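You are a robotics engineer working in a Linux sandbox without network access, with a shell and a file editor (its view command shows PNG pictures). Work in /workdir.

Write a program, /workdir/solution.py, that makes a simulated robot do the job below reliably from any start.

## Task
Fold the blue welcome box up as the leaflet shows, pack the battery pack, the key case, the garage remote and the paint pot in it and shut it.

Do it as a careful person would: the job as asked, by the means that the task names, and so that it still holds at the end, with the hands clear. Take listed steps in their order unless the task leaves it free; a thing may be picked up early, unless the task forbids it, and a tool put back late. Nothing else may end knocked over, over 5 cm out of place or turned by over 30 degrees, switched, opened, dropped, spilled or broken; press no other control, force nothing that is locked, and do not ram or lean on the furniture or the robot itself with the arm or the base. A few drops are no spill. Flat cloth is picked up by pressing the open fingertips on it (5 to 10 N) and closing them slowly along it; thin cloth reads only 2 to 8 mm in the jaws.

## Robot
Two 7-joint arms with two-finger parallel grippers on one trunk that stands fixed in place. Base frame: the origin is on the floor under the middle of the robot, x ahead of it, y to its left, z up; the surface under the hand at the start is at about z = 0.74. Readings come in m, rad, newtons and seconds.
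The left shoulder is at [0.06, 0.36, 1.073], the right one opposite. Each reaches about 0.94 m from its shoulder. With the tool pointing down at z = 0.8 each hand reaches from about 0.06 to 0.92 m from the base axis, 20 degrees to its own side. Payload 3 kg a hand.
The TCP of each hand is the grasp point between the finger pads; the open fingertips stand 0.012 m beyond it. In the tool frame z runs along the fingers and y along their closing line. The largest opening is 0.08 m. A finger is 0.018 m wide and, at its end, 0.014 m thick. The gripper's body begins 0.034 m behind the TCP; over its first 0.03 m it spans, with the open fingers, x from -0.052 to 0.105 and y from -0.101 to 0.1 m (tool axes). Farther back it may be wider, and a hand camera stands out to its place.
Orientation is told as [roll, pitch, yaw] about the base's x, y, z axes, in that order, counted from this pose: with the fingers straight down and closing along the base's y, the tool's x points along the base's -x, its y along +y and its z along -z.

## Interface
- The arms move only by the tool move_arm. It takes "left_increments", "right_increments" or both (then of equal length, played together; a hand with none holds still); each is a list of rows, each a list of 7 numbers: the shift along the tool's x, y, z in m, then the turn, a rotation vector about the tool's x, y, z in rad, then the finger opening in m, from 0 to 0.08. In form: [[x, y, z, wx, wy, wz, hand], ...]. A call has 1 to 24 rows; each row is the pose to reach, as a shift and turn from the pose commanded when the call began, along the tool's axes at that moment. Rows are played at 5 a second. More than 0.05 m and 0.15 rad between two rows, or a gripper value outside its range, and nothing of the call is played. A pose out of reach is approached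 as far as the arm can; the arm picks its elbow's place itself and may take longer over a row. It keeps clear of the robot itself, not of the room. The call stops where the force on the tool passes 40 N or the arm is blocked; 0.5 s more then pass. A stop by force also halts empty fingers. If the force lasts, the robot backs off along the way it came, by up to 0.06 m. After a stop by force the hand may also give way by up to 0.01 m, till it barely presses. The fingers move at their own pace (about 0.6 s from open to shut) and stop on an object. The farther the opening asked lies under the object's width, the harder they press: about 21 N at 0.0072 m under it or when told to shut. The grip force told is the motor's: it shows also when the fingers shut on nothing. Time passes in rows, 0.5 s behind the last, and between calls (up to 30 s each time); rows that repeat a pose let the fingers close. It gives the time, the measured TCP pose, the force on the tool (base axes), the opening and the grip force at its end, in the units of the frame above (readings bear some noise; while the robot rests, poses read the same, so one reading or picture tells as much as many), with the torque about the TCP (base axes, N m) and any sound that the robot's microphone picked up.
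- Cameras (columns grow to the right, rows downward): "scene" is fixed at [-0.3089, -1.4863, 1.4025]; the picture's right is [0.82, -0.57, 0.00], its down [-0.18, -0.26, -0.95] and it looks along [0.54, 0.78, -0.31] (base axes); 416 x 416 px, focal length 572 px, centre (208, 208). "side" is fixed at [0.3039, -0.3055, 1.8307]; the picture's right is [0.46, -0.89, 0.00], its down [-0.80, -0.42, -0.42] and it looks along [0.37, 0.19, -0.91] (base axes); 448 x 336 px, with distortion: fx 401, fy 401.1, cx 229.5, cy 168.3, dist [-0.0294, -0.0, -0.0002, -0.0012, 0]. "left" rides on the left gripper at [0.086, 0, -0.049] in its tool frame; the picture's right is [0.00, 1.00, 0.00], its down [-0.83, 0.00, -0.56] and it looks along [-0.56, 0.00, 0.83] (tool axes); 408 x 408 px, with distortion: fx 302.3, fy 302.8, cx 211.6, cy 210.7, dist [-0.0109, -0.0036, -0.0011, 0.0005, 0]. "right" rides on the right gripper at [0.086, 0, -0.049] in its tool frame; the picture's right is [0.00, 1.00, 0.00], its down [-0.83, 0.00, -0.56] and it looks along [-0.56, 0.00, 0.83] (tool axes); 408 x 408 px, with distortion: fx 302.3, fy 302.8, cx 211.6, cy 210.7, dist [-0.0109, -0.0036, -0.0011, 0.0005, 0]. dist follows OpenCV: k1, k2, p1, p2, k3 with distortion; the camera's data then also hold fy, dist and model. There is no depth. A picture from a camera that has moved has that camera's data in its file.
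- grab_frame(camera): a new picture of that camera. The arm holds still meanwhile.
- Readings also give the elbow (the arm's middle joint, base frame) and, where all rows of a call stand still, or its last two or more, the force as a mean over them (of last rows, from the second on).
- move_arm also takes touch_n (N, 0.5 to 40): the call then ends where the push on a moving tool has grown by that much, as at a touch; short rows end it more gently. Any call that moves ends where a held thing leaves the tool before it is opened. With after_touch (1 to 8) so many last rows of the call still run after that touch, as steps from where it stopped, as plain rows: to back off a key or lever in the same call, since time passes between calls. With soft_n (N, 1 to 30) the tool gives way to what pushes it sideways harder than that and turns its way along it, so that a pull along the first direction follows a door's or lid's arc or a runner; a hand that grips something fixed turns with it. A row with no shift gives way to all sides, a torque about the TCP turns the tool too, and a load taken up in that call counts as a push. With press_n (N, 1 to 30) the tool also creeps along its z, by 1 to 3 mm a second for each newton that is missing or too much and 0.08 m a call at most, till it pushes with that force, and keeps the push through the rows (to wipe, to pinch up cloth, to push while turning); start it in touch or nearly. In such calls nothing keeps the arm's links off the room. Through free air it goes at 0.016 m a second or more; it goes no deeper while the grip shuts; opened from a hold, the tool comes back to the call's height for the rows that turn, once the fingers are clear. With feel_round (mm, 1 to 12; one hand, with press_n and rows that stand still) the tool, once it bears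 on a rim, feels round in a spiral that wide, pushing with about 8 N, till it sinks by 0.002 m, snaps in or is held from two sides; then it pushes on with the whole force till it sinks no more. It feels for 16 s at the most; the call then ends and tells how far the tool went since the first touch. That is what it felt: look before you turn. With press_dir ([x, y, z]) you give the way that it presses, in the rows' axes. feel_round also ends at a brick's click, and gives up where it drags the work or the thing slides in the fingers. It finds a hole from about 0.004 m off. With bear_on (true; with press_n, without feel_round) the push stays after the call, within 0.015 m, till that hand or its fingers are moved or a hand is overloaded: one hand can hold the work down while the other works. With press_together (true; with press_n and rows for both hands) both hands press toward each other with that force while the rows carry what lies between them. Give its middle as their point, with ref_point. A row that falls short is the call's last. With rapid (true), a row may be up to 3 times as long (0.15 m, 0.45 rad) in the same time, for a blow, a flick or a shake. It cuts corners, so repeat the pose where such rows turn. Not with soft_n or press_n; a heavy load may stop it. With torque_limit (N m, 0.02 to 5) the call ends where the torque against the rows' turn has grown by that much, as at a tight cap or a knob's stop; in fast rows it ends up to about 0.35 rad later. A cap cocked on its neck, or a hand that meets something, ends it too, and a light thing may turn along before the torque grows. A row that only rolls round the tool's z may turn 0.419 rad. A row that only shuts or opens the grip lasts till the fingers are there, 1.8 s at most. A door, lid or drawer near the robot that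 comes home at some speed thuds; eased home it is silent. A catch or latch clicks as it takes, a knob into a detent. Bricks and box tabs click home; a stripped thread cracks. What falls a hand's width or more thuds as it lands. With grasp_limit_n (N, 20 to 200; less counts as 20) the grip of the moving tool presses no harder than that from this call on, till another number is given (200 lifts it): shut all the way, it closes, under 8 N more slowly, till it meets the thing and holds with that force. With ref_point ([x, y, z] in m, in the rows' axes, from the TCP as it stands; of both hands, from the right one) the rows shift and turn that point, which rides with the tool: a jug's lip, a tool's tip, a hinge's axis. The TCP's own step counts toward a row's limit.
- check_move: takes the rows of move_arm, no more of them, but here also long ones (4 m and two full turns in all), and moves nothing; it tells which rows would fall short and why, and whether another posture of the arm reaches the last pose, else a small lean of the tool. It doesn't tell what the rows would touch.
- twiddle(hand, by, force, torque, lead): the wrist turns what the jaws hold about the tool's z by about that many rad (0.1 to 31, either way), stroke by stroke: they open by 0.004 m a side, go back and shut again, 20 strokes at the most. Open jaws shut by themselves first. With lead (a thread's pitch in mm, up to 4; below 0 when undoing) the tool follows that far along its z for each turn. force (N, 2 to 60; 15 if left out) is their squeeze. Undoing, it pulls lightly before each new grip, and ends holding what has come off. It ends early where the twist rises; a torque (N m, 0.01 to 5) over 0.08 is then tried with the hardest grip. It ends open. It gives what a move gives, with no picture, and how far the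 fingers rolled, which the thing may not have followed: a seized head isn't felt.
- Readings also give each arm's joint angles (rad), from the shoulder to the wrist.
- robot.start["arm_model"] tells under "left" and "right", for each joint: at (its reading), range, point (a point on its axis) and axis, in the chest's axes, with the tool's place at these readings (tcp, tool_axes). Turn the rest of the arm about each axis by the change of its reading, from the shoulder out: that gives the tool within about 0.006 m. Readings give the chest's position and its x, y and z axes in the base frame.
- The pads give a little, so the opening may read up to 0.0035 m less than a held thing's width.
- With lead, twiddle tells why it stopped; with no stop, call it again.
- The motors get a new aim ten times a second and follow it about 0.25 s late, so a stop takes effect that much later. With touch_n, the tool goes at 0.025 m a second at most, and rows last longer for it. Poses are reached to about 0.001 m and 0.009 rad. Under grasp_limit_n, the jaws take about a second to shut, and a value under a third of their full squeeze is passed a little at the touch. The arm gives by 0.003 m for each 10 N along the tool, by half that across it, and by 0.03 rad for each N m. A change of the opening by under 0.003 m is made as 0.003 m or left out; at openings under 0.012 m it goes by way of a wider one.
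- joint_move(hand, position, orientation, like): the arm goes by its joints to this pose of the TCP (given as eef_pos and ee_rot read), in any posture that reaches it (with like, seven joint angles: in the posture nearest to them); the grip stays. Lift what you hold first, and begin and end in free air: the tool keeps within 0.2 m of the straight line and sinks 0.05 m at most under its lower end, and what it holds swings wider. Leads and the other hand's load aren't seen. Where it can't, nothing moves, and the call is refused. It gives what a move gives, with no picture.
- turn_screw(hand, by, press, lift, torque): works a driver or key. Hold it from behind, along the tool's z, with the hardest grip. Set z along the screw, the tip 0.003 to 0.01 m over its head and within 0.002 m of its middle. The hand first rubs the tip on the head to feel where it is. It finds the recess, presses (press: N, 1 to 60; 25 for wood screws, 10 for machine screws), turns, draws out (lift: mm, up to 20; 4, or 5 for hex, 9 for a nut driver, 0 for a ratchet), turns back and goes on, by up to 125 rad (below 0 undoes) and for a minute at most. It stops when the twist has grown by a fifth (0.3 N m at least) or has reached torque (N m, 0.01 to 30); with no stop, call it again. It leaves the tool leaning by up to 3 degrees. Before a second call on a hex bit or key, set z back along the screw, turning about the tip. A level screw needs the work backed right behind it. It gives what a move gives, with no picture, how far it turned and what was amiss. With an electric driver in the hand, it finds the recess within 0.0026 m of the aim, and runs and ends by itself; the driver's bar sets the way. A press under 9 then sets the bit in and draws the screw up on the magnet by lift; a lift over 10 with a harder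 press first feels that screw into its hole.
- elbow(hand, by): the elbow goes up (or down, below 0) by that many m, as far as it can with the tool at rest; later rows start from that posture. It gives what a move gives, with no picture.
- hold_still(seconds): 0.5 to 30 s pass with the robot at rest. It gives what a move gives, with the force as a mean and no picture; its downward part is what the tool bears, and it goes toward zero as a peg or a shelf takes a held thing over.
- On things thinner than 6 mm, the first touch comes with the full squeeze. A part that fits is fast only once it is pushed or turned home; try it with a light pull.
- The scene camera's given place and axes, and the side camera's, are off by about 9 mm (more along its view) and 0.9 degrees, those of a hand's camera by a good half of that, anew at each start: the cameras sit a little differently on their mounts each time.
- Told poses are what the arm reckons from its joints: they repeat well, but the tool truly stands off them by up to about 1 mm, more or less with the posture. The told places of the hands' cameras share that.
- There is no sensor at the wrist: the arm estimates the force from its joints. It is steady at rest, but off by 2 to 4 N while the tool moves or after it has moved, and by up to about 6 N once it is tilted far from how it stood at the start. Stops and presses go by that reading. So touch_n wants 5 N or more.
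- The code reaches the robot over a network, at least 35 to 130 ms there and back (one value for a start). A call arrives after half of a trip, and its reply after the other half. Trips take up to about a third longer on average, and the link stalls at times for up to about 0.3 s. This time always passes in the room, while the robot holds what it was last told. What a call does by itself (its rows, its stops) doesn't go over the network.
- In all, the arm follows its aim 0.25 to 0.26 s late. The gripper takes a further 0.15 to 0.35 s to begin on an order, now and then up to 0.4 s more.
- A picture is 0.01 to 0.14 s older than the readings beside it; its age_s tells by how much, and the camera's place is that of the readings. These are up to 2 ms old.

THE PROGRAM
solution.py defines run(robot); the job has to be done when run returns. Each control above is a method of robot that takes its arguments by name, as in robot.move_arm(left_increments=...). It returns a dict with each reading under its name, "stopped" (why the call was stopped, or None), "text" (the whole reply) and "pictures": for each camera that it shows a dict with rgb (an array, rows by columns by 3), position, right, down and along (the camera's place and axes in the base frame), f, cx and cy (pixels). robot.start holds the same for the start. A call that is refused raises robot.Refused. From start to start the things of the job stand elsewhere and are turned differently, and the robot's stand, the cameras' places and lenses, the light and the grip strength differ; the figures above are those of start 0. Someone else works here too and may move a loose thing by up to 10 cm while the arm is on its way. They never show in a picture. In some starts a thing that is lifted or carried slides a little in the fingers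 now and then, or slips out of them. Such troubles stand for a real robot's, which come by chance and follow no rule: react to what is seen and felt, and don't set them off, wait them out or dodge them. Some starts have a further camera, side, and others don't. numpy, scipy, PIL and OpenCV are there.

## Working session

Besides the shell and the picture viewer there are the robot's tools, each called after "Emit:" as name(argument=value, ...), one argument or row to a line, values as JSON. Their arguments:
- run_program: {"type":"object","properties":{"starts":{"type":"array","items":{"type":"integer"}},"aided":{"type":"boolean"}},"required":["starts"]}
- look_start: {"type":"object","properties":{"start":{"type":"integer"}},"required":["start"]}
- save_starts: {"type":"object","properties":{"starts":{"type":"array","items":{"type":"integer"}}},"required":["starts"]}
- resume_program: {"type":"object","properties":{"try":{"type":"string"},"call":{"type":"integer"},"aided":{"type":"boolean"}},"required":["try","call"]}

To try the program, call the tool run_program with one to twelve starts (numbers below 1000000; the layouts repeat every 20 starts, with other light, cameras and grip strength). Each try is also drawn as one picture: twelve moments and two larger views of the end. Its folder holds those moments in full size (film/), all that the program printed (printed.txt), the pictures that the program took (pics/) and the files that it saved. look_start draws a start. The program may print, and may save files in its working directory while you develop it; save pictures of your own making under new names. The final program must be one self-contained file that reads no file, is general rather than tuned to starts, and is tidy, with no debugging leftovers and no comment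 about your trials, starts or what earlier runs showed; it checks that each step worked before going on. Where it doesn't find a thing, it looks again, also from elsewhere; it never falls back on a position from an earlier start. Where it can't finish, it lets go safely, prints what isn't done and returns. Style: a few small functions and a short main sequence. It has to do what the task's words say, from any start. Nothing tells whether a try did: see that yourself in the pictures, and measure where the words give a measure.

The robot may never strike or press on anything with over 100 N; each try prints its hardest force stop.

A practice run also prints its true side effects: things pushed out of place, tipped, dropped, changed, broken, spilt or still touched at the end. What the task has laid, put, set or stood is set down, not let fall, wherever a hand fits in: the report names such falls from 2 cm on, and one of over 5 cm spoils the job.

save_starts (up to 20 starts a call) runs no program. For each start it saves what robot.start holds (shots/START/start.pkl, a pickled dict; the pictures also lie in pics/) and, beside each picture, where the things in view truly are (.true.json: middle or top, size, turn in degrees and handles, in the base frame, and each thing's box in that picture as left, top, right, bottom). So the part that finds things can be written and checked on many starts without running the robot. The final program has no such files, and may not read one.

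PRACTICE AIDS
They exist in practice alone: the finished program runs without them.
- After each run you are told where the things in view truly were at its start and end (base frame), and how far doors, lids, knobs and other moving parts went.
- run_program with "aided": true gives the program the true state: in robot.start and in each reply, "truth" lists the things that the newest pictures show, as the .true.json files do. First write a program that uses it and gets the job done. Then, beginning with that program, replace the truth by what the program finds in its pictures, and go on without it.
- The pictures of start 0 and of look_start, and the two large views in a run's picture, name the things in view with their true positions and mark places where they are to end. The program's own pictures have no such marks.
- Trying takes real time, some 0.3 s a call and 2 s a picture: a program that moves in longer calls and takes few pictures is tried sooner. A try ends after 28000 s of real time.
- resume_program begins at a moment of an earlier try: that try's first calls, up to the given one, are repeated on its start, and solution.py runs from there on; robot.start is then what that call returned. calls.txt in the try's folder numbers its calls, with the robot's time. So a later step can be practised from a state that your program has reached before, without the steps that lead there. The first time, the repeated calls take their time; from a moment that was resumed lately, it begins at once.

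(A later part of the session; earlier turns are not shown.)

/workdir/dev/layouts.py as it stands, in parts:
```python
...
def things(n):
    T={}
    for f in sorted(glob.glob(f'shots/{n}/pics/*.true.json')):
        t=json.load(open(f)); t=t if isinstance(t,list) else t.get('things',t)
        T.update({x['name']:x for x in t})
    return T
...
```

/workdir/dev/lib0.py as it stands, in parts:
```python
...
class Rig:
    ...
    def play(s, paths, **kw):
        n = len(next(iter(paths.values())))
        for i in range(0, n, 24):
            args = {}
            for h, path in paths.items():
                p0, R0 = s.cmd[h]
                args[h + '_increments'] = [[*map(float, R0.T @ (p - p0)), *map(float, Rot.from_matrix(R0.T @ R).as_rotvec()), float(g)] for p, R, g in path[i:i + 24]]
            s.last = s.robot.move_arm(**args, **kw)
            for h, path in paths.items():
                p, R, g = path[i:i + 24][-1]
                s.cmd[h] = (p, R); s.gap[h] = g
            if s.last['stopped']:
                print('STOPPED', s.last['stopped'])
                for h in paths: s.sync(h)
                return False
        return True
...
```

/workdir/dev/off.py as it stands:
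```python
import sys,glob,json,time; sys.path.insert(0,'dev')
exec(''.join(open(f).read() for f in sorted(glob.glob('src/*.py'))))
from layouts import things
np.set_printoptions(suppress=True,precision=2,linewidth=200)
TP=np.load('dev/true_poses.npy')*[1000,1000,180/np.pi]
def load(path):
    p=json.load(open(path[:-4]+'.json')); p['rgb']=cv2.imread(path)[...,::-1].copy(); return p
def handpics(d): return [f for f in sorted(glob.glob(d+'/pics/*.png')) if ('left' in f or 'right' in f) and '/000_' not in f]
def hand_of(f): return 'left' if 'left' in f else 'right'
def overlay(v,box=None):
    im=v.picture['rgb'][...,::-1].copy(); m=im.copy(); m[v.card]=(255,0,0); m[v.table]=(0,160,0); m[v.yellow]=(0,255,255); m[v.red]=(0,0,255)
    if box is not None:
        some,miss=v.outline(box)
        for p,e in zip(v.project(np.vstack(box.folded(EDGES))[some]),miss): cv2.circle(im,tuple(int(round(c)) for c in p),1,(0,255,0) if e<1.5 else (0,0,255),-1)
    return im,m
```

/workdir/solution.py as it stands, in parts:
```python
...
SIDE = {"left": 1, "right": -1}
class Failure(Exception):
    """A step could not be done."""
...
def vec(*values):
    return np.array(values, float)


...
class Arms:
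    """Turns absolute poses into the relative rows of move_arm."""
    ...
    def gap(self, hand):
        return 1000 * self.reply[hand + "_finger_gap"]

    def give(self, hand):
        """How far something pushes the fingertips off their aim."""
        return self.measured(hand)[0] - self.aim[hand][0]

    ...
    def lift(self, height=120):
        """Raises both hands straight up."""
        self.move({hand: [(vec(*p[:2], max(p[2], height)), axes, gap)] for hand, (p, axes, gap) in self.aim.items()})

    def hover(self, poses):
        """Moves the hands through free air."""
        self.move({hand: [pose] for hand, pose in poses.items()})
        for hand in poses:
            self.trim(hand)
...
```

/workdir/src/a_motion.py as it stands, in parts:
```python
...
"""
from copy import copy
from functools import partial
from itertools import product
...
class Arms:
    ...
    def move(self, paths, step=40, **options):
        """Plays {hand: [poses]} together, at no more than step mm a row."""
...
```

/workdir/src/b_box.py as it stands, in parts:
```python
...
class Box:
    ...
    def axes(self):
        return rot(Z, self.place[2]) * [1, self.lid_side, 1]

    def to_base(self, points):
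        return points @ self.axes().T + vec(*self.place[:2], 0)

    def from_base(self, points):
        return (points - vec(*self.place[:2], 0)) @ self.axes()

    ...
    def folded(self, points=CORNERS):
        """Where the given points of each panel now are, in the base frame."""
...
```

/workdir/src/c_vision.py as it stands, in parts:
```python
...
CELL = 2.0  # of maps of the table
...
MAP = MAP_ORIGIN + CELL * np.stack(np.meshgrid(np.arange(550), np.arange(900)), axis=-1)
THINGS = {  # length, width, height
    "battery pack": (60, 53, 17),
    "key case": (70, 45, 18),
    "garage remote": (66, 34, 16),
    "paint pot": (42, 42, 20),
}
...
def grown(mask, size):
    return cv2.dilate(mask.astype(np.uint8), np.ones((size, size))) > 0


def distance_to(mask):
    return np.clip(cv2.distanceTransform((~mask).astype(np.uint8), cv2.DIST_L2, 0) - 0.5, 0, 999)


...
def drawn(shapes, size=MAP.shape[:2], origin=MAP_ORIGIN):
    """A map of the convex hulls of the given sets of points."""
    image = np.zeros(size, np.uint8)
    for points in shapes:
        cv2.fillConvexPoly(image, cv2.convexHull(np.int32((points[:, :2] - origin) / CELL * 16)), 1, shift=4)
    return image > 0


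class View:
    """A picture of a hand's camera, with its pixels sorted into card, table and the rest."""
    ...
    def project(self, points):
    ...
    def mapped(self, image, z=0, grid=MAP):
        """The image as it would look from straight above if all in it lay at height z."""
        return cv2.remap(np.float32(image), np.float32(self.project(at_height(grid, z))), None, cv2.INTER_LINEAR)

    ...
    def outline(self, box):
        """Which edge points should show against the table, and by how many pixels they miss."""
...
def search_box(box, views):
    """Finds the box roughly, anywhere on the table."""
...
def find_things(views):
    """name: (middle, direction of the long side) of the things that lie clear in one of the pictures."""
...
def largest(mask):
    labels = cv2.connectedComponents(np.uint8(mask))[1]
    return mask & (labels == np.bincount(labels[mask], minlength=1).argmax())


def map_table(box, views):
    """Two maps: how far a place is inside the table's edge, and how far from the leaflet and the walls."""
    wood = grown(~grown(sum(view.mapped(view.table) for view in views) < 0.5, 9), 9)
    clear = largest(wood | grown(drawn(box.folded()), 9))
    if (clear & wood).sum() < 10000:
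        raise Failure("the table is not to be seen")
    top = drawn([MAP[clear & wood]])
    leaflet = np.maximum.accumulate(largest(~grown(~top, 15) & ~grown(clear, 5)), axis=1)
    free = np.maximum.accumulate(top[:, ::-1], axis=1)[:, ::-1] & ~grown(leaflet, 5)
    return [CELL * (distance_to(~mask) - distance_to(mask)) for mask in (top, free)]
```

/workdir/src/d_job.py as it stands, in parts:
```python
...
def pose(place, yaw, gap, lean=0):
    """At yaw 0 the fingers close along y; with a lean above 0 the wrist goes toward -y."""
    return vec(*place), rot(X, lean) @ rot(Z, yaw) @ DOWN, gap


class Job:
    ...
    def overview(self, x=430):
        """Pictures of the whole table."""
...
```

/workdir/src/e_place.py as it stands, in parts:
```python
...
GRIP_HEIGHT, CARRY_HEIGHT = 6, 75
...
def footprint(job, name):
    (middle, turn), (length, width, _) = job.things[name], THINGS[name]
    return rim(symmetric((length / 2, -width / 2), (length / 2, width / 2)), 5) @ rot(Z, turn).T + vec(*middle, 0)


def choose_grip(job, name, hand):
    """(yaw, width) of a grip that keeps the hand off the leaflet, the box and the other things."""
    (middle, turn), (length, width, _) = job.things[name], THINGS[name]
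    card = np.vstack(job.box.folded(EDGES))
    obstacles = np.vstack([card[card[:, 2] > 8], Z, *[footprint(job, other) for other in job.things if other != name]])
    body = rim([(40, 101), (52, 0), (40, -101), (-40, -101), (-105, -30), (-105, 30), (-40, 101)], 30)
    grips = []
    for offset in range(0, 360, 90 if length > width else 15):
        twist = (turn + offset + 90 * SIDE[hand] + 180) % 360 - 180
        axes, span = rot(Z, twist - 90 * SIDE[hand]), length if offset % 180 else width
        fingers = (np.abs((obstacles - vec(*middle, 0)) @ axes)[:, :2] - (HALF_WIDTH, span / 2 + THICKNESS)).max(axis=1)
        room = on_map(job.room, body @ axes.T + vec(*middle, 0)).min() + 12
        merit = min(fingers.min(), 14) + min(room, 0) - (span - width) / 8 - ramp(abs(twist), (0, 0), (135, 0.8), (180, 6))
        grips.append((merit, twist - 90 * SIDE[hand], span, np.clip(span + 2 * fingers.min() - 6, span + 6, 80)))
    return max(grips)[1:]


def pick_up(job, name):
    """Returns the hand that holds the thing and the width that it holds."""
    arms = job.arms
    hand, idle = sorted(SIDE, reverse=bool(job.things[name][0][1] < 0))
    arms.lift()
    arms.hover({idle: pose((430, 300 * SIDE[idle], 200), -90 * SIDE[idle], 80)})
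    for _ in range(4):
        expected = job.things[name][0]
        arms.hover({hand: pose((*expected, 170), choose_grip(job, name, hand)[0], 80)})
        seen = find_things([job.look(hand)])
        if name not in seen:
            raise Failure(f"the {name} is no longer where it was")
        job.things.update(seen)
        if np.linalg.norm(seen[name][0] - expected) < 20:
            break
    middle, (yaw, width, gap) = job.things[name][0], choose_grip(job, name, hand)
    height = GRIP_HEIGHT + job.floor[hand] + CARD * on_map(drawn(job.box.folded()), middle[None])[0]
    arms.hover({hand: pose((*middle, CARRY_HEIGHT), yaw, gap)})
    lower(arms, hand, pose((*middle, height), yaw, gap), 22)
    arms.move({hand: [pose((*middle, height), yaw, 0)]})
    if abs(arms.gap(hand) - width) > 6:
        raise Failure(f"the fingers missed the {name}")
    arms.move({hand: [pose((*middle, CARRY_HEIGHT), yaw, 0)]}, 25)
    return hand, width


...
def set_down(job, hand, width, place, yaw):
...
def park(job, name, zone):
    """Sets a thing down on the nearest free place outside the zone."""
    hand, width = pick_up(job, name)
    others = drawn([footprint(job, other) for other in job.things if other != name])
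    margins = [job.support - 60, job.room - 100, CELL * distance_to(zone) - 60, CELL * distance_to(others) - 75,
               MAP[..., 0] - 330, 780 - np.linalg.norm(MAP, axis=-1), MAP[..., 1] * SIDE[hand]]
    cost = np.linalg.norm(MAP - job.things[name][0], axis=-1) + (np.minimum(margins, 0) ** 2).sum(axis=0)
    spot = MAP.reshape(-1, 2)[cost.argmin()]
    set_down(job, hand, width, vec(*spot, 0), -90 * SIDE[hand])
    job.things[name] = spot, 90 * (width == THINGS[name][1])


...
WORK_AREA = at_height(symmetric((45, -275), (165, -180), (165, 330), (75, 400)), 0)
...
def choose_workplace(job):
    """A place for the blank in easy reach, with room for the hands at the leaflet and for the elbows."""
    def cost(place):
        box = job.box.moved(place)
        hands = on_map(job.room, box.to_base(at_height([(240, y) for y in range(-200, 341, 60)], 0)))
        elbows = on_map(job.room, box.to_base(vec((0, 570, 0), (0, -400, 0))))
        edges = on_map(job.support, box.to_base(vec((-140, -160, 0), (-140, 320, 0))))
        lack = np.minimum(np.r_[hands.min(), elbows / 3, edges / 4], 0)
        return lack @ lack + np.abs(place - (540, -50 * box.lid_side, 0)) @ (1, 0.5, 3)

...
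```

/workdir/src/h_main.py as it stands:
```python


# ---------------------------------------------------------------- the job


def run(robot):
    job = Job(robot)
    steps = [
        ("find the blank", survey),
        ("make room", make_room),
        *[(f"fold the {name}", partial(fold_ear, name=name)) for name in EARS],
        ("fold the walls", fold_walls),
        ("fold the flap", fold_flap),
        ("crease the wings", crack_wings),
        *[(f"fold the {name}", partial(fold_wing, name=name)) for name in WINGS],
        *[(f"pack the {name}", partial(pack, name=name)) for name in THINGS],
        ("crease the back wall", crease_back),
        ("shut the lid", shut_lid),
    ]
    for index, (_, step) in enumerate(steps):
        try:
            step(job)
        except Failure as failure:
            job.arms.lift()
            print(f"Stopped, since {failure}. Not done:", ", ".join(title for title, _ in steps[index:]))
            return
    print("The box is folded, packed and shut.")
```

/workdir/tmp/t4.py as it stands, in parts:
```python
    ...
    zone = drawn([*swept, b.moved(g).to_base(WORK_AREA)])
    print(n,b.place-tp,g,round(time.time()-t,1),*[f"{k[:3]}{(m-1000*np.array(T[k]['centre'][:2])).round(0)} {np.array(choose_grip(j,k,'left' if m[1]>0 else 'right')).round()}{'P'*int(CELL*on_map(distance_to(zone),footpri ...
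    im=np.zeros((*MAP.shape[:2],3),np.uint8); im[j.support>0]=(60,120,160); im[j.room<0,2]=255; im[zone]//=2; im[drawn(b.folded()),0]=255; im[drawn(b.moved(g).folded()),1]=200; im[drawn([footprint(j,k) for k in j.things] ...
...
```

View /workdir/tmp/s.png

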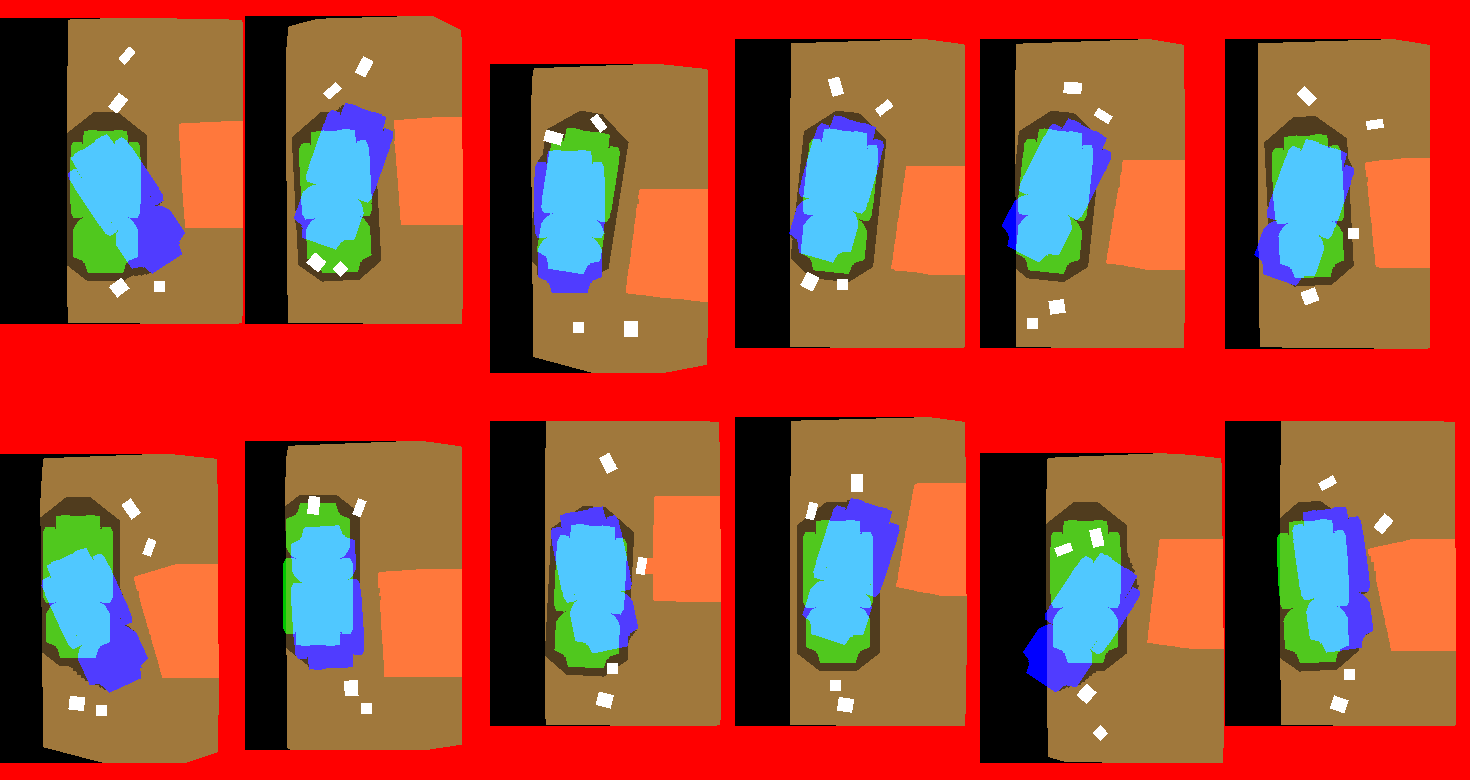

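```bash
cd /workdir && python - <<'E'
s=open('src/c_vision.py').read()
a=s.index("    wood = grown(~grown(sum("); b=s.index("    free = np.max")
s=s[:a]+'''    wood, blank = sum(view.mapped(view.table) for view in views) > 0.5, grown(drawn(box.folded()), 9)
    patch = wood & largest(grown(~grown(~wood, 9), 9) | blank)
    if patch.sum() < 10000:
        raise Failure("the table is not to be seen")
    top = drawn([MAP[patch]])
    leaflet = np.maximum.accumulate(largest(~grown(~top, 15) & ~grown(wood | blank, 5)), axis=1)
'''+s[b:]
open('src/c_vision.py','w').write(s)
s=open('src/e_place.py').read()
s=s.replace('''    hand, width = pick_up(job, name)
    if width > 60:
        set_down(job, hand, width, vec(*job.things[name][0], 0), 0)
''','''    if choose_grip(job, name)[2] > THINGS[name][1]:
        park(job, name, drawn([job.box.to_base(WORK_AREA)]))
    hand, width = pick_up(job, name)
''')
s=s.replace('''def choose_grip(job, name, hand):
    """(yaw, width) of a grip that keeps the hand off the leaflet, the box and the other things."""
    (middle, turn), (length, width, _) = job.things[name], THINGS[name]
''','''def choose_grip(job, name):
    """(hand, yaw, width, opening) of a grip that keeps off the leaflet, the box and the other things."""
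    (middle, turn), (length, width, _) = job.things[name], THINGS[name]
    hand = "left" if middle[1] > 0 else "right"
''').replace("grips.append((merit, twist","grips.append((merit, hand, twist")
s=s.replace('''    hand, idle = sorted(SIDE, reverse=bool(job.things[name][0][1] < 0))
    arms.lift()
    arms.hover({idle: pose((430, 300 * SIDE[idle], 200), -90 * SIDE[idle], 80)})
    for _ in range(4):
        expected = job.things[name][0]
        arms.hover({hand: pose((*expected, 170), choose_grip(job, name, hand)[0], 80)})
''','''    arms.lift()
    for _ in range(4):
        expected, (hand, yaw, _, _) = job.things[name][0], choose_grip(job, name)
        arms.hover({idle: pose((430, 300 * side, 200), -90 * side, 80) for idle, side in SIDE.items() if idle != hand})
        arms.hover({hand: pose((*expected, 170), yaw, 80)})
''').replace('''        if np.linalg.norm(seen[name][0] - expected) < 20:
            break
    middle, (yaw, width, gap) = job.things[name][0], choose_grip(job, name, hand)''','''        if np.linalg.norm(seen[name][0] - expected) < 20:
            break
    middle, (hand, yaw, width, gap) = job.things[name][0], choose_grip(job, name)''')
s=s.replace('''        return lack @ lack + np.abs(''','''        in_the_way = sum((np.c_[box.from_base(points)[:, :2], np.ones(len(points))] @ bounds).max(axis=1).min() < 10 for points in things)
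        return lack @ lack + 20 * in_the_way + np.abs(''').replace('''    def cost(place):
        box = job''','''    bounds, things = ConvexHull(WORK_AREA[:, :2]).equations.T, [footprint(job, name) for name in job.things]

    def cost(place):
        box = job''')
open('src/e_place.py','w').write(s)
E
cat > dev/wrap.py <<'E'


# ======== dev wrapper
import pickle, base64, zlib, sys, traceback
np.set_printoptions(suppress=True, precision=1, linewidth=200)
LOG = open('log.txt', 'w'); SEEN = {}; CALLS = [0]; JOB = []; TRUTH = {}
def log(*a): print(*a, file=LOG, flush=True)
def fm(v, k=1): return ','.join('%.*f' % (k, x) for x in v)
FLAT = {'back wall': [(0, 120.8), (0, 96.5)], 'front wall': [(0, -120.9), (0, -96.5)], 'inner wall': [(0, -175), (0, -151.4)], 'lid': [(0, 236.3), (0, 144.6)], 'lid flap': [(0, 347.2), (0, 327.5)], 'wall top': [(0, -148.3), (0, -144.5)]}
for n_, sg_ in (('left', -1), ('right', 1)):
    FLAT.update({n_ + ' back ear': [(sg_ * 115.5, 120.1), (sg_ * 116.3, 93.1)], n_ + ' front ear': [(sg_ * 115.6, -122.4), (sg_ * 116.3, -93.2)], n_ + ' lid wing': [(sg_ * 106, 239.4), (sg_ * 87, 236.4)], n_ + ' side': [(sg_ * 115.6, 0), (sg_ * 91.5, 0)]})
PARENT = {'inner wall': 'wall top', 'wall top': 'front wall', 'lid': 'back wall', 'lid flap': 'lid', 'left lid wing': 'lid', 'right lid wing': 'lid', 'left back ear': 'left side', 'left front ear': 'left side', 'right back ear': 'right side', 'right front ear': 'right side'}
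def true_pose(P):
    A, Bq = [], []
    def flat(n): return n is None or (n in P and abs(P[n]['now']) < 2 and flat(PARENT.get(n)))
    for n, t in P.items():
        if n in FLAT and flat(PARENT.get(n)):
            A.append(FLAT[n][1]); Bq.append(t['pivot'][:2])
            if flat(n): A.append(FLAT[n][0]); Bq.append(t['centre'][:2])
    if len(A) < 3: return None
    A = np.array(A) @ [1, 1j]; Bq = np.array(Bq) @ [1000, 1000j]
    w = np.sum((Bq - Bq.mean()) * np.conj(A - A.mean())); w /= abs(w); o = Bq.mean() - w * A.mean()
    return np.array([o.real, o.imag, (np.degrees(np.angle(w)) + 90) % 180 - 90])
def short(n): return ''.join(w[0] for w in n.split())
def changes(rep):
    P = {t['name'].replace('blue welcome box ', ''): t for t in rep.get('truth', [])}; TRUTH.update(P); out = []
    for n, t in sorted(P.items()):
        if 'now' in t and abs(t['now'] - SEEN.get(n, 0)) > 0.9:
            SEEN[n] = t['now']; out.append('%s=%.0f' % (short(n), t['now']))
    p = true_pose(P)
    if p is not None and (np.abs(p - SEEN.get('p', 0)) > (.8, .8, .25)).any(): SEEN['p'] = p; out.append('@' + fm(p))
    return out
class Spy:
    def __init__(s, robot): s.r = robot; s.start = robot.start; s.Refused = robot.Refused
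    def __getattr__(s, name):
        def call(**kw):
            CALLS[0] += 1; rep = getattr(s.r, name)(**kw)
            if name != 'grab_frame': TRUTH.clear()
            s.notes = getattr(s, '__dict__').get('notes', []) + changes(rep)
            if name != 'grab_frame': s.notes += [l[:150] for l in rep['text'].split('\n') if l and not l.startswith(('clock', 'left_', 'right_', 'chest', 'right joints', 'left joints', 'stops so'))]
            return rep
        return call
_move = Arms.move
def move_(self, paths, step=40, **kw):
    try: _move(self, paths, step, **kw)
    finally:
        if paths and JOB:
            j = JOB[0]; b = j.box; names = [f.name for f in traceback.extract_stack()[:-1] if f.name not in ('move', 'inspect_', 'close_view')]
            notes = self.robot.__dict__.pop('notes', [])
            if notes or names[-1] not in ('lift', 'hover', 'reach'):
                log('  #%d' % CALLS[0], names[-1], *['%s[%s d%s F%s g%.0f]' % (h[0].upper(), fm(b.from_base(self.aim[h][0]), 0), fm(self.give(h) @ b.axes()), fm(self.reply[h + '_force'] @ b.axes(), 0), self.gap(h)) for h in paths], *notes)
            for h in SIDE:
                SEEN['el' + h] = max(SEEN.get('el' + h, 0), abs(self.reply[h + '_elbow'][1])); SEEN['j6' + h] = min(SEEN.get('j6' + h, 9), self.reply[h + '_joint angles'][5])
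Arms.move = move_
_fit = Job.fit
def fit_(self, views):
    before = dict(self.box.angles); ok = _fit(self, views); p = true_pose(TRUTH); hits = [v.outline(self.box)[1] < 1.5 for v in views]
    def tn(n):
        m = {'near': 'left', 'far': 'right'} if self.box.lid_side > 0 else {'near': 'right', 'far': 'left'}
        return ' '.join({**m, 'wing': 'lid wing', 'flap': 'lid flap'}.get(w, w) for w in n.split())
    log(' FIT #%d' % CALLS[0], ok, fm(self.box.place), '' if p is None else 'err ' + fm(self.box.place - p), *['%d/%d' % (h.sum(), len(h)) for h in hits],
        *['%s=%.0f%s' % (short(tn(n)), a, '(%.0f)' % TRUTH[tn(n)]['now'] if tn(n) in TRUTH else '') for n, a in self.box.angles.items() if a != 0])
    ims = []
    for v in views:
        im = v.picture['rgb'][..., ::-1].copy(); some, miss = v.outline(self.box)
        for q, e in zip(v.project(np.vstack(self.box.folded(EDGES))[some]), miss): im[int(round(q[1])), int(round(q[0]))] = (0, 255, 0) if e < 1.5 else (0, 0, 255)
        ims.append(im)
    cv2.imwrite('fit%03d.jpg' % CALLS[0], np.hstack(ims), [cv2.IMWRITE_JPEG_QUALITY, 93])
    return ok
Job.fit = fit_
_init = Job.__init__
def init_(self, robot):
    _init(self, robot); JOB.append(self)
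    if RESUME:
        S = pickle.loads(zlib.decompress(base64.b64decode(RESUME))); CALLS[0] = S['calls']; SEEN['skip'] = S['title']
        self.box.__dict__.update(S['box']); self.arms.aim = S['aim']; self.arms.readings = S['readings']; self.__dict__.update(S['job'])
        self.support, self.room = [CELL * (distance_to(~m) - distance_to(m)) for m in S['maps']]
Job.__init__ = init_
_attempt = attempt
def attempt(job, title, *a):
    if SEEN.get('skip', title) != title: return
    SEEN.pop('skip', None)
    log('== #%d t%.0f' % (CALLS[0], job.arms.reply['clock']), title, 'floor', fm(job.floor.values()), 'elbows', fm([SEEN.pop('el' + h, 0) for h in SIDE], 2), 'j6', fm([SEEN.pop('j6' + h, 0) for h in SIDE], 2))
    if job.room is not None:
        S = dict(calls=CALLS[0], title=title, box=job.box.__dict__, aim=job.arms.aim, readings=job.arms.readings, maps=[job.support > 0, job.room > 0], job={k: v for k, v in job.__dict__.items() if k not in ('robot', 'arms', 'box', 'support', 'room')})
        open('state%03d.txt' % CALLS[0], 'w').write(base64.b64encode(zlib.compress(pickle.dumps(S))).decode())
    if STOP and title.startswith(STOP): raise Failure('dev stop')
    return _attempt(job, title, *a)
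_finit = Failure.__init__
def finit_(self, *a): _finit(self, *a); log('!! #%d' % CALLS[0], *a)
Failure.__init__ = finit_
_run = run
def run(robot):
    _run(Spy(robot)); log('== END #%d t%.0f' % (CALLS[0], JOB[0].arms.reply['clock']), 'elbows', fm([SEEN.pop('el' + h, 0) for h in SIDE], 2))
E
cat > build.sh <<'E'
#!/bin/bash
# build.sh final | build.sh [stop-title] [state file]
cd /workdir; cat src/*.py > solution.py
[ "$1" = final ] && exit
echo "STOP = '$1'" >> solution.py
if [ -n "$2" ]; then echo "RESUME = '$(cat $2)'" >> solution.py; else echo "RESUME = None" >> solution.py; fi
cat dev/wrap.py >> solution.py; [ -n "$3" ] && cat $3 >> solution.py; python -m py_compile solution.py
E
chmod +x build.sh
python - <<'E'
s=open('src/h_main.py').read()
s=s.replace("def run(robot):","def attempt(job, title, step):\n    step(job)\n\n\ndef run(robot):").replace("for index, (_, step)","for index, (title, step)").replace("            step(job)\n        except","            attempt(job, title, step)\n        except")
open('src/h_main.py','w').write(s)
E
sed -i "s/np.array(choose_grip(j,k,'left' if m\[1\]>0 else 'right'))/np.array(choose_grip(j,k)[1:])/" tmp/t4.py; python tmp/t4.py; ./build.sh
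cat > tmp/t5.py <<'E'
exec(open('dev/off.py').read())
ims=[]
for n in (20,22,26,33,35,37):
    v=View(load(handpics(f'runs/033_start{n}')[0]),np.zeros(6)); g=np.stack(np.meshgrid(np.arange(300,700),np.arange(350,750)),-1)
    a=v.mapped(v.picture['rgb'],-740,g); a[:,250:]=v.mapped(v.picture['rgb'],0,g)[:,250:]; a[::50,::4]=(255,0,0); ims.append(a[...,::-1])
cv2.imwrite('tmp/s.png',np.vstack([np.hstack(ims[:3]),np.hstack(ims[3:])]))
E
python tmp/t5.py
```

```text
20 [0.28 1.45 0.06] [540. -80.  -3.] 1.0 pai[-0.  2.] [-90.  42.  80.] bat[-1.  2.] [-37.  53.  80.] key[-1.  1.] [128.  45.  80.]P gar[1. 0.] [131.  34.  80.]
22 [-0.41  1.11  0.04] [480. -60.  -3.] 1.0 key[-0.  1.] [118.  45.  80.] gar[1. 0.] [138.  34.  80.] bat[-2.  4.] [-141.   53.   80.]P pai[0. 0.] [-90.  42.  79.]P
23 [0.82 0.55 0.07] [480. -60.   9.] 1.1 bat[0. 0.] [-90.  53.  80.] gar[ 1. -1.] [53. 34. 80.]P key[-1.  3.] [15. 45. 80.]P pai[2. 2.] [-90.  42.  80.]
24 [-0.06 -0.24  0.09] [ 540. -100.    6.] 1.1 gar[ 1. -1.] [141.  34.  80.] bat[-1.  1.] [-62.  53.  80.] key[-2. -0.] [74. 45. 80.] pai[1. 0.] [-90.  42.  80.]
26 [0.94 1.1  0.11] [420. -60.   6.] 1.0 gar[ 2. -0.] [31. 34. 80.] bat[-2.  2.] [-8. 53. 80.] key[1. 1.] [ 4. 45. 80.] pai[-0.  1.] [-90.  42.  80.]
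27 [-0.33  0.69  0.15] [430. -60.   0.] 1.0 key[-1.  1.] [45. 45. 80.] pai[2. 1.] [-30.  42.  80.] gar[1. 1.] [172.  34.  80.] bat[-2.  3.] [-21.  53.  80.]
29 [ 0.46 -0.02  0.01] [430. -80.   0.] 1.1 gar[ 1. -1.] [110.  34.  80.] key[ 1. -1.] [54. 45. 80.] bat[-1.  1.] [-173.   53.   80.] pai[3. 2.] [-90.  42.  80.]
30 [-0.67 -0.08  0.06] [420.  40.   0.] 1.1 bat[-3.  2.] [-93.  53.  80.] gar[-0. -1.] [111.  34.  80.]P key[-2. -0.] [96. 45. 80.]P pai[-1.  1.] [-90.  42.  80.]
32 [ 0.7   0.18 -0.06] [ 520. -100.    0.] 1.1 gar[-0.  0.] [10. 66. 80.] bat[-2.  1.] [-166.   53.   80.] pai[ 1. -1.] [-90.  42.  80.] key[-1.  0.] [62. 45. 80.]
33 [0.08 0.19 0.1 ] [530. -60.   0.] 1.1 bat[-2.  2.] [-262.   60.   80.] pai[ 1. -0.] [-90.  42.  80.] key[-0. -1.] [90. 45. 80.] gar[-0. -1.] [104.  34.  80.]P
35 [-1.03  0.08  0.06] [540. -60.   0.] 1.2 key[-2. -2.] [76. 45. 80.]P bat[-1.  1.] [-48.  53.  80.] pai[1. 1.] [-90.  42.  80.] gar[-1. -2.] [159.  34.  80.]P
37 [ 0.4   0.29 -0.04] [470. -80.   0.] 1.1 bat[1. 1.] [-251.   60.   80.] pai[ 2. -1.] [-90.  42.  80.] key[-0.  0.] [40. 70. 80.] gar[ 1. -0.] [151.  34.  80.][ WARN:0@0.436] global loadsave.cpp:1063 imwrite_ Unsupported depth image for selected encoder is fallbacked to CV_8U.
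```

View /workdir/tmp/s.png

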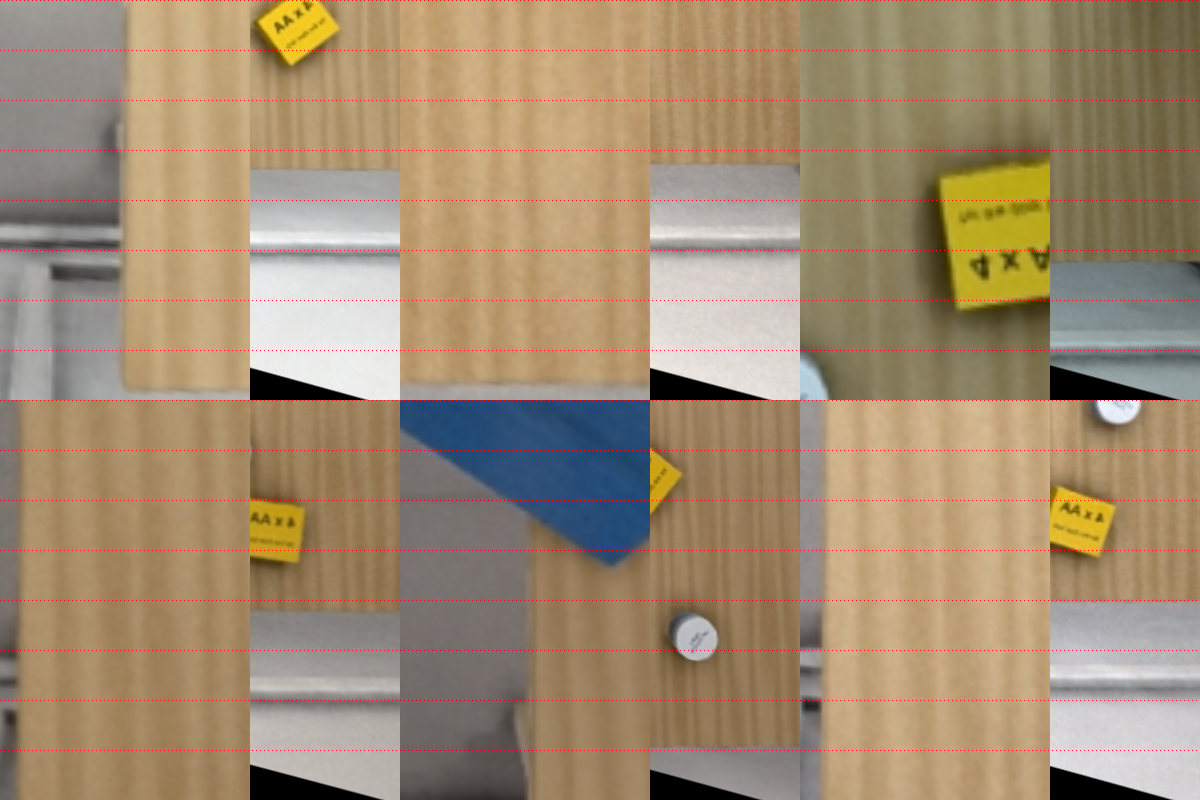

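Emit:
run_program(
  starts=[8],
  aided=true,
)

```text
start 8: the program ran to its end; ended at 23 s after 22 calls; force stops 0; side effects: none; picture: runs/034_start8/film.png
truly, at the start (base frame, m): blue welcome box middle [0.51, -0.053, 0.741], turned 5.0 degrees; battery pack middle [0.555, 0.378, 0.748], turned 77.0 degrees; blue welcome box inside top [0.51, -0.052, 0.743], turned 5.0 degrees; key case middle [0.606, -0.316, 0.749], turned -86.0 degrees; garage remote middle [0.548, -0.416, 0.748], turned 29.0 degrees; paint pot middle [0.714, 0.418, 0.75], turned -119.0 degrees; blue welcome box lid middle [0.489, 0.182, 0.741], turned to 0.0 degrees (shut 90.0, open 0.0); blue welcome box right lid wing middle [0.595, 0.195, 0.741], turned to 0.0 degrees (shut 90.0, open 0.0); blue welcome box lid flap middle [0.48, 0.293, 0.741], turned to 0.0 degrees (shut 90.0, open 0.0); blue welcome box left lid wing middle [0.384, 0.176, 0.741], turned to 0.0 degrees (shut 90.0, open 0.0); blue welcome box back wall middle [0.5, 0.067, 0.741], turned to -0.0 degrees (shut 90.0, open 0.0); blue welcome box inner wall middle [0.526, -0.228, 0.741], turned to 0.0 degrees (shut 90.0, open 0.0); blue welcome box right back ear middle [0.615, 0.077, 0.741], turned to 0.0 degrees (shut 90.0, open 0.0); blue welcome box wall top middle [0.524, -0.201, 0.741], turned to -0.0 degrees (shut 90.0, open 0.0); blue welcome box front wall middle [0.521, -0.174, 0.741], turned to -0.0 degrees (shut 90.0, open 0.0); blue welcome box left front ear middle [0.406, -0.186, 0.741], turned to -0.0 degrees (shut 90.0, open 0.0)
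truly, at the end (base frame, m): blue welcome box middle [0.51, -0.053, 0.741], turned 5.0 degrees; battery pack middle [0.555, 0.378, 0.748], turned 77.0 degrees; blue welcome box inside top [0.51, -0.052, 0.743], turned 5.0 degrees; key case middle [0.629, -0.387, 0.749], turned -88.0 degrees; garage remote middle [0.548, -0.416, 0.748], turned 29.0 degrees; paint pot middle [0.714, 0.418, 0.75], turned -119.0 degrees; blue welcome box inner wall middle [0.526, -0.228, 0.741], turned to 0.0 degrees (shut 90.0, open 0.0); blue welcome box wall top middle [0.524, -0.201, 0.741], turned to -0.0 degrees (shut 90.0, open 0.0); blue welcome box right front ear middle [0.636, -0.165, 0.741], turned to -0.0 degrees (shut 90.0, open 0.0); blue welcome box front wall middle [0.521, -0.174, 0.741], turned to -0.0 degrees (shut 90.0, open 0.0); blue welcome box lid flap middle [0.48, 0.293, 0.741], turned to 0.0 degrees (shut 90.0, open 0.0); blue welcome box lid middle [0.489, 0.182, 0.741], turned to 0.0 degrees (shut 90.0, open 0.0); blue welcome box left lid wing middle [0.384, 0.176, 0.741], turned to 0.0 degrees (shut 90.0, open 0.0); blue welcome box left front ear middle [0.406, -0.186, 0.741], turned to -0.0 degrees (shut 90.0, open 0.0); blue welcome box right lid wing middle [0.595, 0.195, 0.741], turned to 0.0 degrees (shut 90.0, open 0.0); blue welcome box right side middle [0.626, -0.043, 0.741], turned to 0.0 degrees (shut 90.0, open 0.0)
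truly, parts that move: blue welcome box lid turns from 90 (shut) to 0 (open) degrees: 0 at the start, 0 to 0 on the way, 0 at the end; blue welcome box right lid wing turns from 90 (shut) to 0 (open) degrees: 0 at the start, 0 to 0 on the way, 0 at the end; blue welcome box lid flap turns from 90 (shut) to 0 (open) degrees: 0 at the start, 0 to 0 on the way, 0 at the end; blue welcome box left lid wing turns from 90 (shut) to 0 (open) degrees: 0 at the start, 0 to 0 on the way, 0 at the end; blue welcome box back wall turns from 90 (shut) to 0 (open) degrees: -0 at the start, -0 to -0 on the way, -0 at the end; blue welcome box inner wall turns from 90 (shut) to 0 (open) degrees: 0 at the start, 0 to 0 on the way, 0 at the end; blue welcome box right back ear turns from 90 (shut) to 0 (open) degrees: 0 at the start, 0 to 0 on the way, 0 at the end; blue welcome box wall top turns from 90 (shut) to 0 (open) degrees: -0 at the start, -0 to -0 on the way, -0 at the end
Stopped, since the fingers missed the key case. Not done: make room, fold the near front ear, fold the far front ear, fold the near back ear, fold the far back ear, fold the walls, fold the flap, crease the wings, fold the near wing, fold the far wing, pack the battery pack, pack the key case, pack the garage remote, pack the paint pot, crease the back wall, shut the lid
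```

```bash
cd /workdir; cat runs/034*/printed.txt | tail -20; cut -c1-200 runs/034*/log.txt | head -120
```

```text
Stopped, since the fingers missed the key case. Not done: make room, fold the near front ear, fold the far front ear, fold the near back ear, fold the far back ear, fold the walls, fold the flap, crease the wings, fold the near wing, fold the far wing, pack the battery pack, pack the key case, pack the garage remote, pack the paint pot, crease the back wall, shut the lid
== #0 t0 find the blank floor 0.0,0.0 elbows 0.00,0.00 j6 0.00,0.00
  #7 hover R[-30,-90,170 d-0.7,0.1,0.1 F-1,0,2 g80] L[-30,250,170 d-0.7,0.4,0.1 F0,-0,0 g80] @510.5,-53.2,5.1
== #14 t12 make room floor 0.0,0.0 elbows 0.37,0.37 j6 0.61,0.64
  #19 lower R[71,-271,28 d0.5,-0.0,0.3 F-3,-1,1 g80]
  #20 lower R[71,-271,6 d-0.2,-0.5,0.4 F-2,-1,0 g80]
  #21 pick_up R[71,-271,6 d-0.1,-0.6,0.1 F-2,-0,0 g0]
!! #21 the fingers missed the key case
== END #22 t23 elbows 0.36,0.36
```

```bash
cd /workdir && python - <<'E'
s=open('src/h_main.py').read()
s=s.replace("def attempt(job, title, step):\n    step(job)\n",'''def let_go(job):
    """Sets down what is carried, opens what is pinched and lifts the hands clear."""
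    arms = job.arms
    for hand in SIDE:
        (place, axes, gap), width = arms.aim[hand], arms.gap(hand)
        if gap == 0 and width > 25:
            with suppress(Failure):
                arms.move({hand: [(vec(*place[:2], GRIP_HEIGHT), axes, 0)]}, 5, touch_n=10)
        if gap < width - 2:
            with suppress(Failure):
                arms.move({hand: [(*arms.aim[hand][:2], min(width + 12, 80))]})
    for hand in 2 * list(SIDE):
        with suppress(Failure):
            arms.lift(130, [hand])


def take_stock(job):
    """Finds the box and the things anew."""
    views, place = job.overview(), job.box.place
    job.things = find_things(views)
    if not job.fit(views):
        job.box.place = place
        search_box(job.box, views)
        job.fit(views)


def attempt(job, title, step):
    """Tries a step up to four times and tells whether it worked."""
    for earlier in range(4):
        try:
            if earlier:
                take_stock(job)
            step(job)
            return True
        except (Failure, job.robot.Refused) as failure:
            print(f"Could not {title}: {failure}.")
            let_go(job)
    return False
''')
a=s.index("        try:\n            attempt"); b=s.index('    print("The box')
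s=s[:a]+'''        if not attempt(job, title, step):
            print("Not done:", ", ".join(title for title, _ in steps[index:]))
            return
'''+s[b:]
open('src/h_main.py','w').write(s)
s=open('src/a_motion.py').read()
s=s.replace("from copy import copy\n","from contextlib import suppress\nfrom copy import copy\n")
open('src/a_motion.py','w').write(s)
s=open('src/c_vision.py').read()
s=s.replace("free = np.maximum.accumulate(top[:, ::-1], axis=1)","free = np.maximum.accumulate(grown(top, 25)[:, ::-1], axis=1)")
open('src/c_vision.py','w').write(s)
s=open('src/e_place.py').read()
s=s.replace("vec((0, 570, 0), (0, -400, 0))","vec((0, 590, 0), (0, -420, 0))")
open('src/e_place.py','w').write(s)
s=open('dev/wrap.py').read()
s=s.replace("raise Failure('dev stop')","return False").replace("    return _attempt(job, title, *a)","""    if ONCE and not title.startswith(('find', 'make', 'pack')):
        try: a[0](job); return True
        except Failure: let_go(job); return False
    return _attempt(job, title, *a)""").replace("LOG = open","ONCE = True\nLOG = open")
open('dev/wrap.py','w').write(s)
E
./build.sh
```

```text
(no output)
```

Emit:
run_program(
  starts=[8],
  aided=true,
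)

```text
start 8: the program ran to its end; ended at 148 s after 110 calls; force stops 4, the hardest at 40 N; side effects: none; picture: runs/035_start8/film.png
truly, at the start (base frame, m): blue welcome box middle [0.51, -0.053, 0.741], turned 5.0 degrees; battery pack middle [0.555, 0.378, 0.748], turned 77.0 degrees; blue welcome box inside top [0.51, -0.052, 0.743], turned 5.0 degrees; key case middle [0.606, -0.316, 0.749], turned -86.0 degrees; garage remote middle [0.548, -0.416, 0.748], turned 29.0 degrees; paint pot middle [0.714, 0.418, 0.75], turned -119.0 degrees; blue welcome box lid middle [0.489, 0.182, 0.741], turned to 0.0 degrees (shut 90.0, open 0.0); blue welcome box right lid wing middle [0.595, 0.195, 0.741], turned to 0.0 degrees (shut 90.0, open 0.0); blue welcome box lid flap middle [0.48, 0.293, 0.741], turned to 0.0 degrees (shut 90.0, open 0.0); blue welcome box left lid wing middle [0.384, 0.176, 0.741], turned to 0.0 degrees (shut 90.0, open 0.0); blue welcome box back wall middle [0.5, 0.067, 0.741], turned to -0.0 degrees (shut 90.0, open 0.0); blue welcome box inner wall middle [0.526, -0.228, 0.741], turned to 0.0 degrees (shut 90.0, open 0.0); blue welcome box right back ear middle [0.615, 0.077, 0.741], turned to 0.0 degrees (shut 90.0, open 0.0); blue welcome box wall top middle [0.524, -0.201, 0.741], turned to -0.0 degrees (shut 90.0, open 0.0); blue welcome box front wall middle [0.521, -0.174, 0.741], turned to -0.0 degrees (shut 90.0, open 0.0); blue welcome box left front ear middle [0.406, -0.186, 0.741], turned to -0.0 degrees (shut 90.0, open 0.0)
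truly, at the end (base frame, m): blue welcome box middle [0.54, -0.082, 0.742], turned 3.0 degrees; battery pack middle [0.555, 0.378, 0.748], turned 77.0 degrees; blue welcome box inside top [0.54, -0.08, 0.743], turned 3.0 degrees; key case middle [0.658, -0.384, 0.749], turned -90.0 degrees; garage remote middle [0.548, -0.416, 0.748], turned 29.0 degrees; paint pot middle [0.714, 0.418, 0.75], turned -119.0 degrees; blue welcome box left front ear middle [0.43, -0.177, 0.77], turned to 98.2 degrees (shut 90.0, open 0.0); blue welcome box left side middle [0.425, -0.089, 0.742], turned to -0.0 degrees (shut 90.0, open 0.0); blue welcome box left back ear middle [0.418, 0.032, 0.742], turned to 0.5 degrees (shut 90.0, open 0.0); blue welcome box back wall middle [0.533, 0.039, 0.742], turned to -0.0 degrees (shut 90.0, open 0.0); blue welcome box front wall middle [0.547, -0.203, 0.742], turned to 0.0 degrees (shut 90.0, open 0.0); blue welcome box wall top middle [0.549, -0.23, 0.742], turned to -0.0 degrees (shut 90.0, open 0.0); blue welcome box inner wall middle [0.55, -0.257, 0.742], turned to -0.0 degrees (shut 90.0, open 0.0); blue welcome box left lid wing middle [0.421, 0.151, 0.742], turned to 0.0 degrees (shut 90.0, open 0.0); blue welcome box lid middle [0.527, 0.154, 0.742], turned to -0.0 degrees (shut 90.0, open 0.0); blue welcome box right back ear middle [0.649, 0.045, 0.742], turned to 0.2 degrees (shut 90.0, open 0.0)
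truly, parts that move: blue welcome box lid turns from 90 (shut) to 0 (open) degrees: 0 at the start, -0.1 to 0 on the way, -0 at the end; blue welcome box right lid wing turns from 90 (shut) to 0 (open) degrees: 0 at the start, 0 to 0 on the way, 0 at the end; blue welcome box lid flap turns from 90 (shut) to 0 (open) degrees: 0 at the start, 0 to 0 on the way, 0 at the end; blue welcome box left lid wing turns from 90 (shut) to 0 (open) degrees: 0 at the start, 0 to 0 on the way, 0 at the end; blue welcome box back wall turns from 90 (shut) to 0 (open) degrees: -0 at the start, -0 to 0.1 on the way, -0 at the end; blue welcome box inner wall turns from 90 (shut) to 0 (open) degrees: 0 at the start, 0 to 0 on the way, -0 at the end; blue welcome box right back ear turns from 90 (shut) to 0 (open) degrees: 0 at the start, 0 to 0.2 on the way, 0.2 at the end; blue welcome box wall top turns from 90 (shut) to 0 (open) degrees: -0 at the start, -0 to -0 on the way, -0 at the end
Could not make room: stopped in row 10 (left hand): the force on the tool passed its limit at 40 N (the readings are from after the stop); the commanded pose is now the measured one.
Could not make room: stopped in row 5 (left hand): the force on the tool passed its limit at 40 N (the readings are from after the stop); the commanded pose is now the measured one.
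Could not make room: stopped in row 10 (left hand): the force on the tool passed its limit at 40 N (the readings are from after the stop); the commanded pose is now the measured one.
Not done: fold the near front ear, fold the far front ear, fold the near back ear, fold the far back ear, fold the walls, fold the flap, crease the wings, fold the near wing, fold the far wing, pack the battery pack, pack the key case, pack the garage remote, pack the paint pot, crease the back wall, shut the lid
```

```bash
cd /workdir; cut -c1-180 runs/035*/log.txt | head -130
```

```text
== #0 t0 find the blank floor 0.0,0.0 elbows 0.00,0.00 j6 0.00,0.00
  #7 hover R[-30,-90,170 d-0.4,0.3,-0.5 F-1,-1,0 g80] L[-30,250,170 d-0.6,-0.6,0.2 F1,0,-1 g80] @510.5,-53.2,5.1
== #14 t14 make room floor 0.0,0.0 elbows 0.37,0.37 j6 0.62,0.64
  #19 lower R[71,-271,28 d0.2,0.1,0.7 F-1,-1,1 g80]
  #20 lower R[71,-271,6 d0.1,0.2,-0.1 F-2,-0,2 g80]
  #21 pick_up R[71,-271,6 d0.1,0.2,-0.1 F-2,-0,2 g44]
  #22 pick_up R[71,-271,75 d-0.6,0.1,0.0 F-0,1,-0 g44]
  #24 set_down R[119,-342,18 d-0.0,-0.4,0.1 F-3,-1,1 g44]
  #25 set_down R[119,-342,6 d-0.3,-0.4,0.3 F-3,-2,2 g44]
  #26 set_down R[119,-342,6 d-0.3,-0.4,-0.1 F-3,-2,2 g53]
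 FIT #31 True 509.4,-51.8,5.0 err -1.1,1.4,-0.1 272/274 236/243
  #36 press L[0,50,-6 d0.7,-0.4,9.3 F-4,6,20 g80]
!! #37 stopped in row 10 (left hand): the force on the tool passed its limit at 40 N (the readings are from after the stop); the commanded pose is now the measured one
  #37 make_room L[-11,61,3 d0.0,0.0,0.0 F-1,-1,0 g80] @526.9,-69.4,4.7 stopped in row 10 (left hand): the force on the tool passed its limit at 40 N (the readings are from after th
 FIT #44 True 526.3,-69.0,4.7  190/190 289/293 369/375 160/160
 FIT #48 True 525.6,-68.2,4.5 err -1.3,1.2,-0.1 276/276 235/238
  #53 press L[0,50,-6 d0.8,0.5,8.8 F-2,6,20 g80]
!! #54 stopped in row 5 (left hand): the force on the tool passed its limit at 40 N (the readings are from after the stop); the commanded pose is now the measured one
  #54 make_room L[-12,61,3 d0.0,0.0,0.0 F1,0,1 g80] @529.3,-71.9,4.5 stopped in row 5 (left hand): the force on the tool passed its limit at 40 N (the readings are from after the s
 FIT #61 True 528.4,-70.7,4.5  198/198 293/293 345/350 163/164
 FIT #65 True 528.1,-70.6,4.3 err -1.2,1.3,-0.2 279/281 252/254
  #70 press L[0,50,-6 d0.1,-0.5,9.1 F-5,7,20 g80]
!! #71 stopped in row 10 (left hand): the force on the tool passed its limit at 40 N (the readings are from after the stop); the commanded pose is now the measured one
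  #71 make_room L[-5,54,3 d0.0,0.0,0.0 F0,1,1 g80] @536.4,-77.8,3.8 stopped in row 10 (left hand): the force on the tool passed its limit at 40 N (the readings are from after the s
 FIT #78 True 536.0,-78.0,3.8  177/178 298/299 305/309 163/163
 FIT #82 True 535.3,-76.5,3.6 err -1.0,1.3,-0.1 272/279 273/278
  #87 press L[-0,50,-6 d0.7,0.2,9.0 F-3,5,19 g80]
  #88 make_room L[0,50,-6 d0.1,-0.3,9.1 F-5,5,19 g80] @541.0,-81.6,3.6
 FIT #93 True 539.8,-80.1,3.5 err -1.0,1.4,-0.2 267/274 266/268
== #93 t119 fold the near front ear floor 0.2,0.0 elbows 0.39,0.38 j6 0.43,0.38
  #96 press L[-68,70,-5 d-0.2,-0.1,7.8 F-6,7,21 g80]
  #99 press R[-116,-130,-1 d0.4,-0.1,3.3 F-5,-4,14 g0]
  #103 feel_edge R[-112,-169,0 d0.6,-0.3,0.1 F-0,1,2 g0]
  #104 feel_edge R[-112,-167,0 d-0.1,-0.0,-0.0 F-0,0,2 g0]
  #105 feel_edge R[-112,-160,0 d0.6,-3.6,-0.7 F-0,-7,2 g0]
!! #107 stopped in row 9 (right hand): the force on the tool passed its limit at 40 N (the readings are from after the stop); the commanded pose is now the measured one
  #107 fold_over R[-111,-47,11 d0.0,0.0,0.0 F-0,-1,2 g10] lfe=127 lfe=172 @541.2,-82.4,3.4 stopped in row 9 (right hand): the force on the tool passed its limit at 40 N (the readin
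  #108 let_go R[-111,-47,11 d-0.0,0.0,-0.2 F-0,-1,4 g22]
  #110 lift R[-111,-47,130 d-0.4,-0.1,-0.4 F-1,0,0 g22] lfe=98 @540.2,-82.0,3.2
== END #110 t148 elbows 0.25,0.33
```

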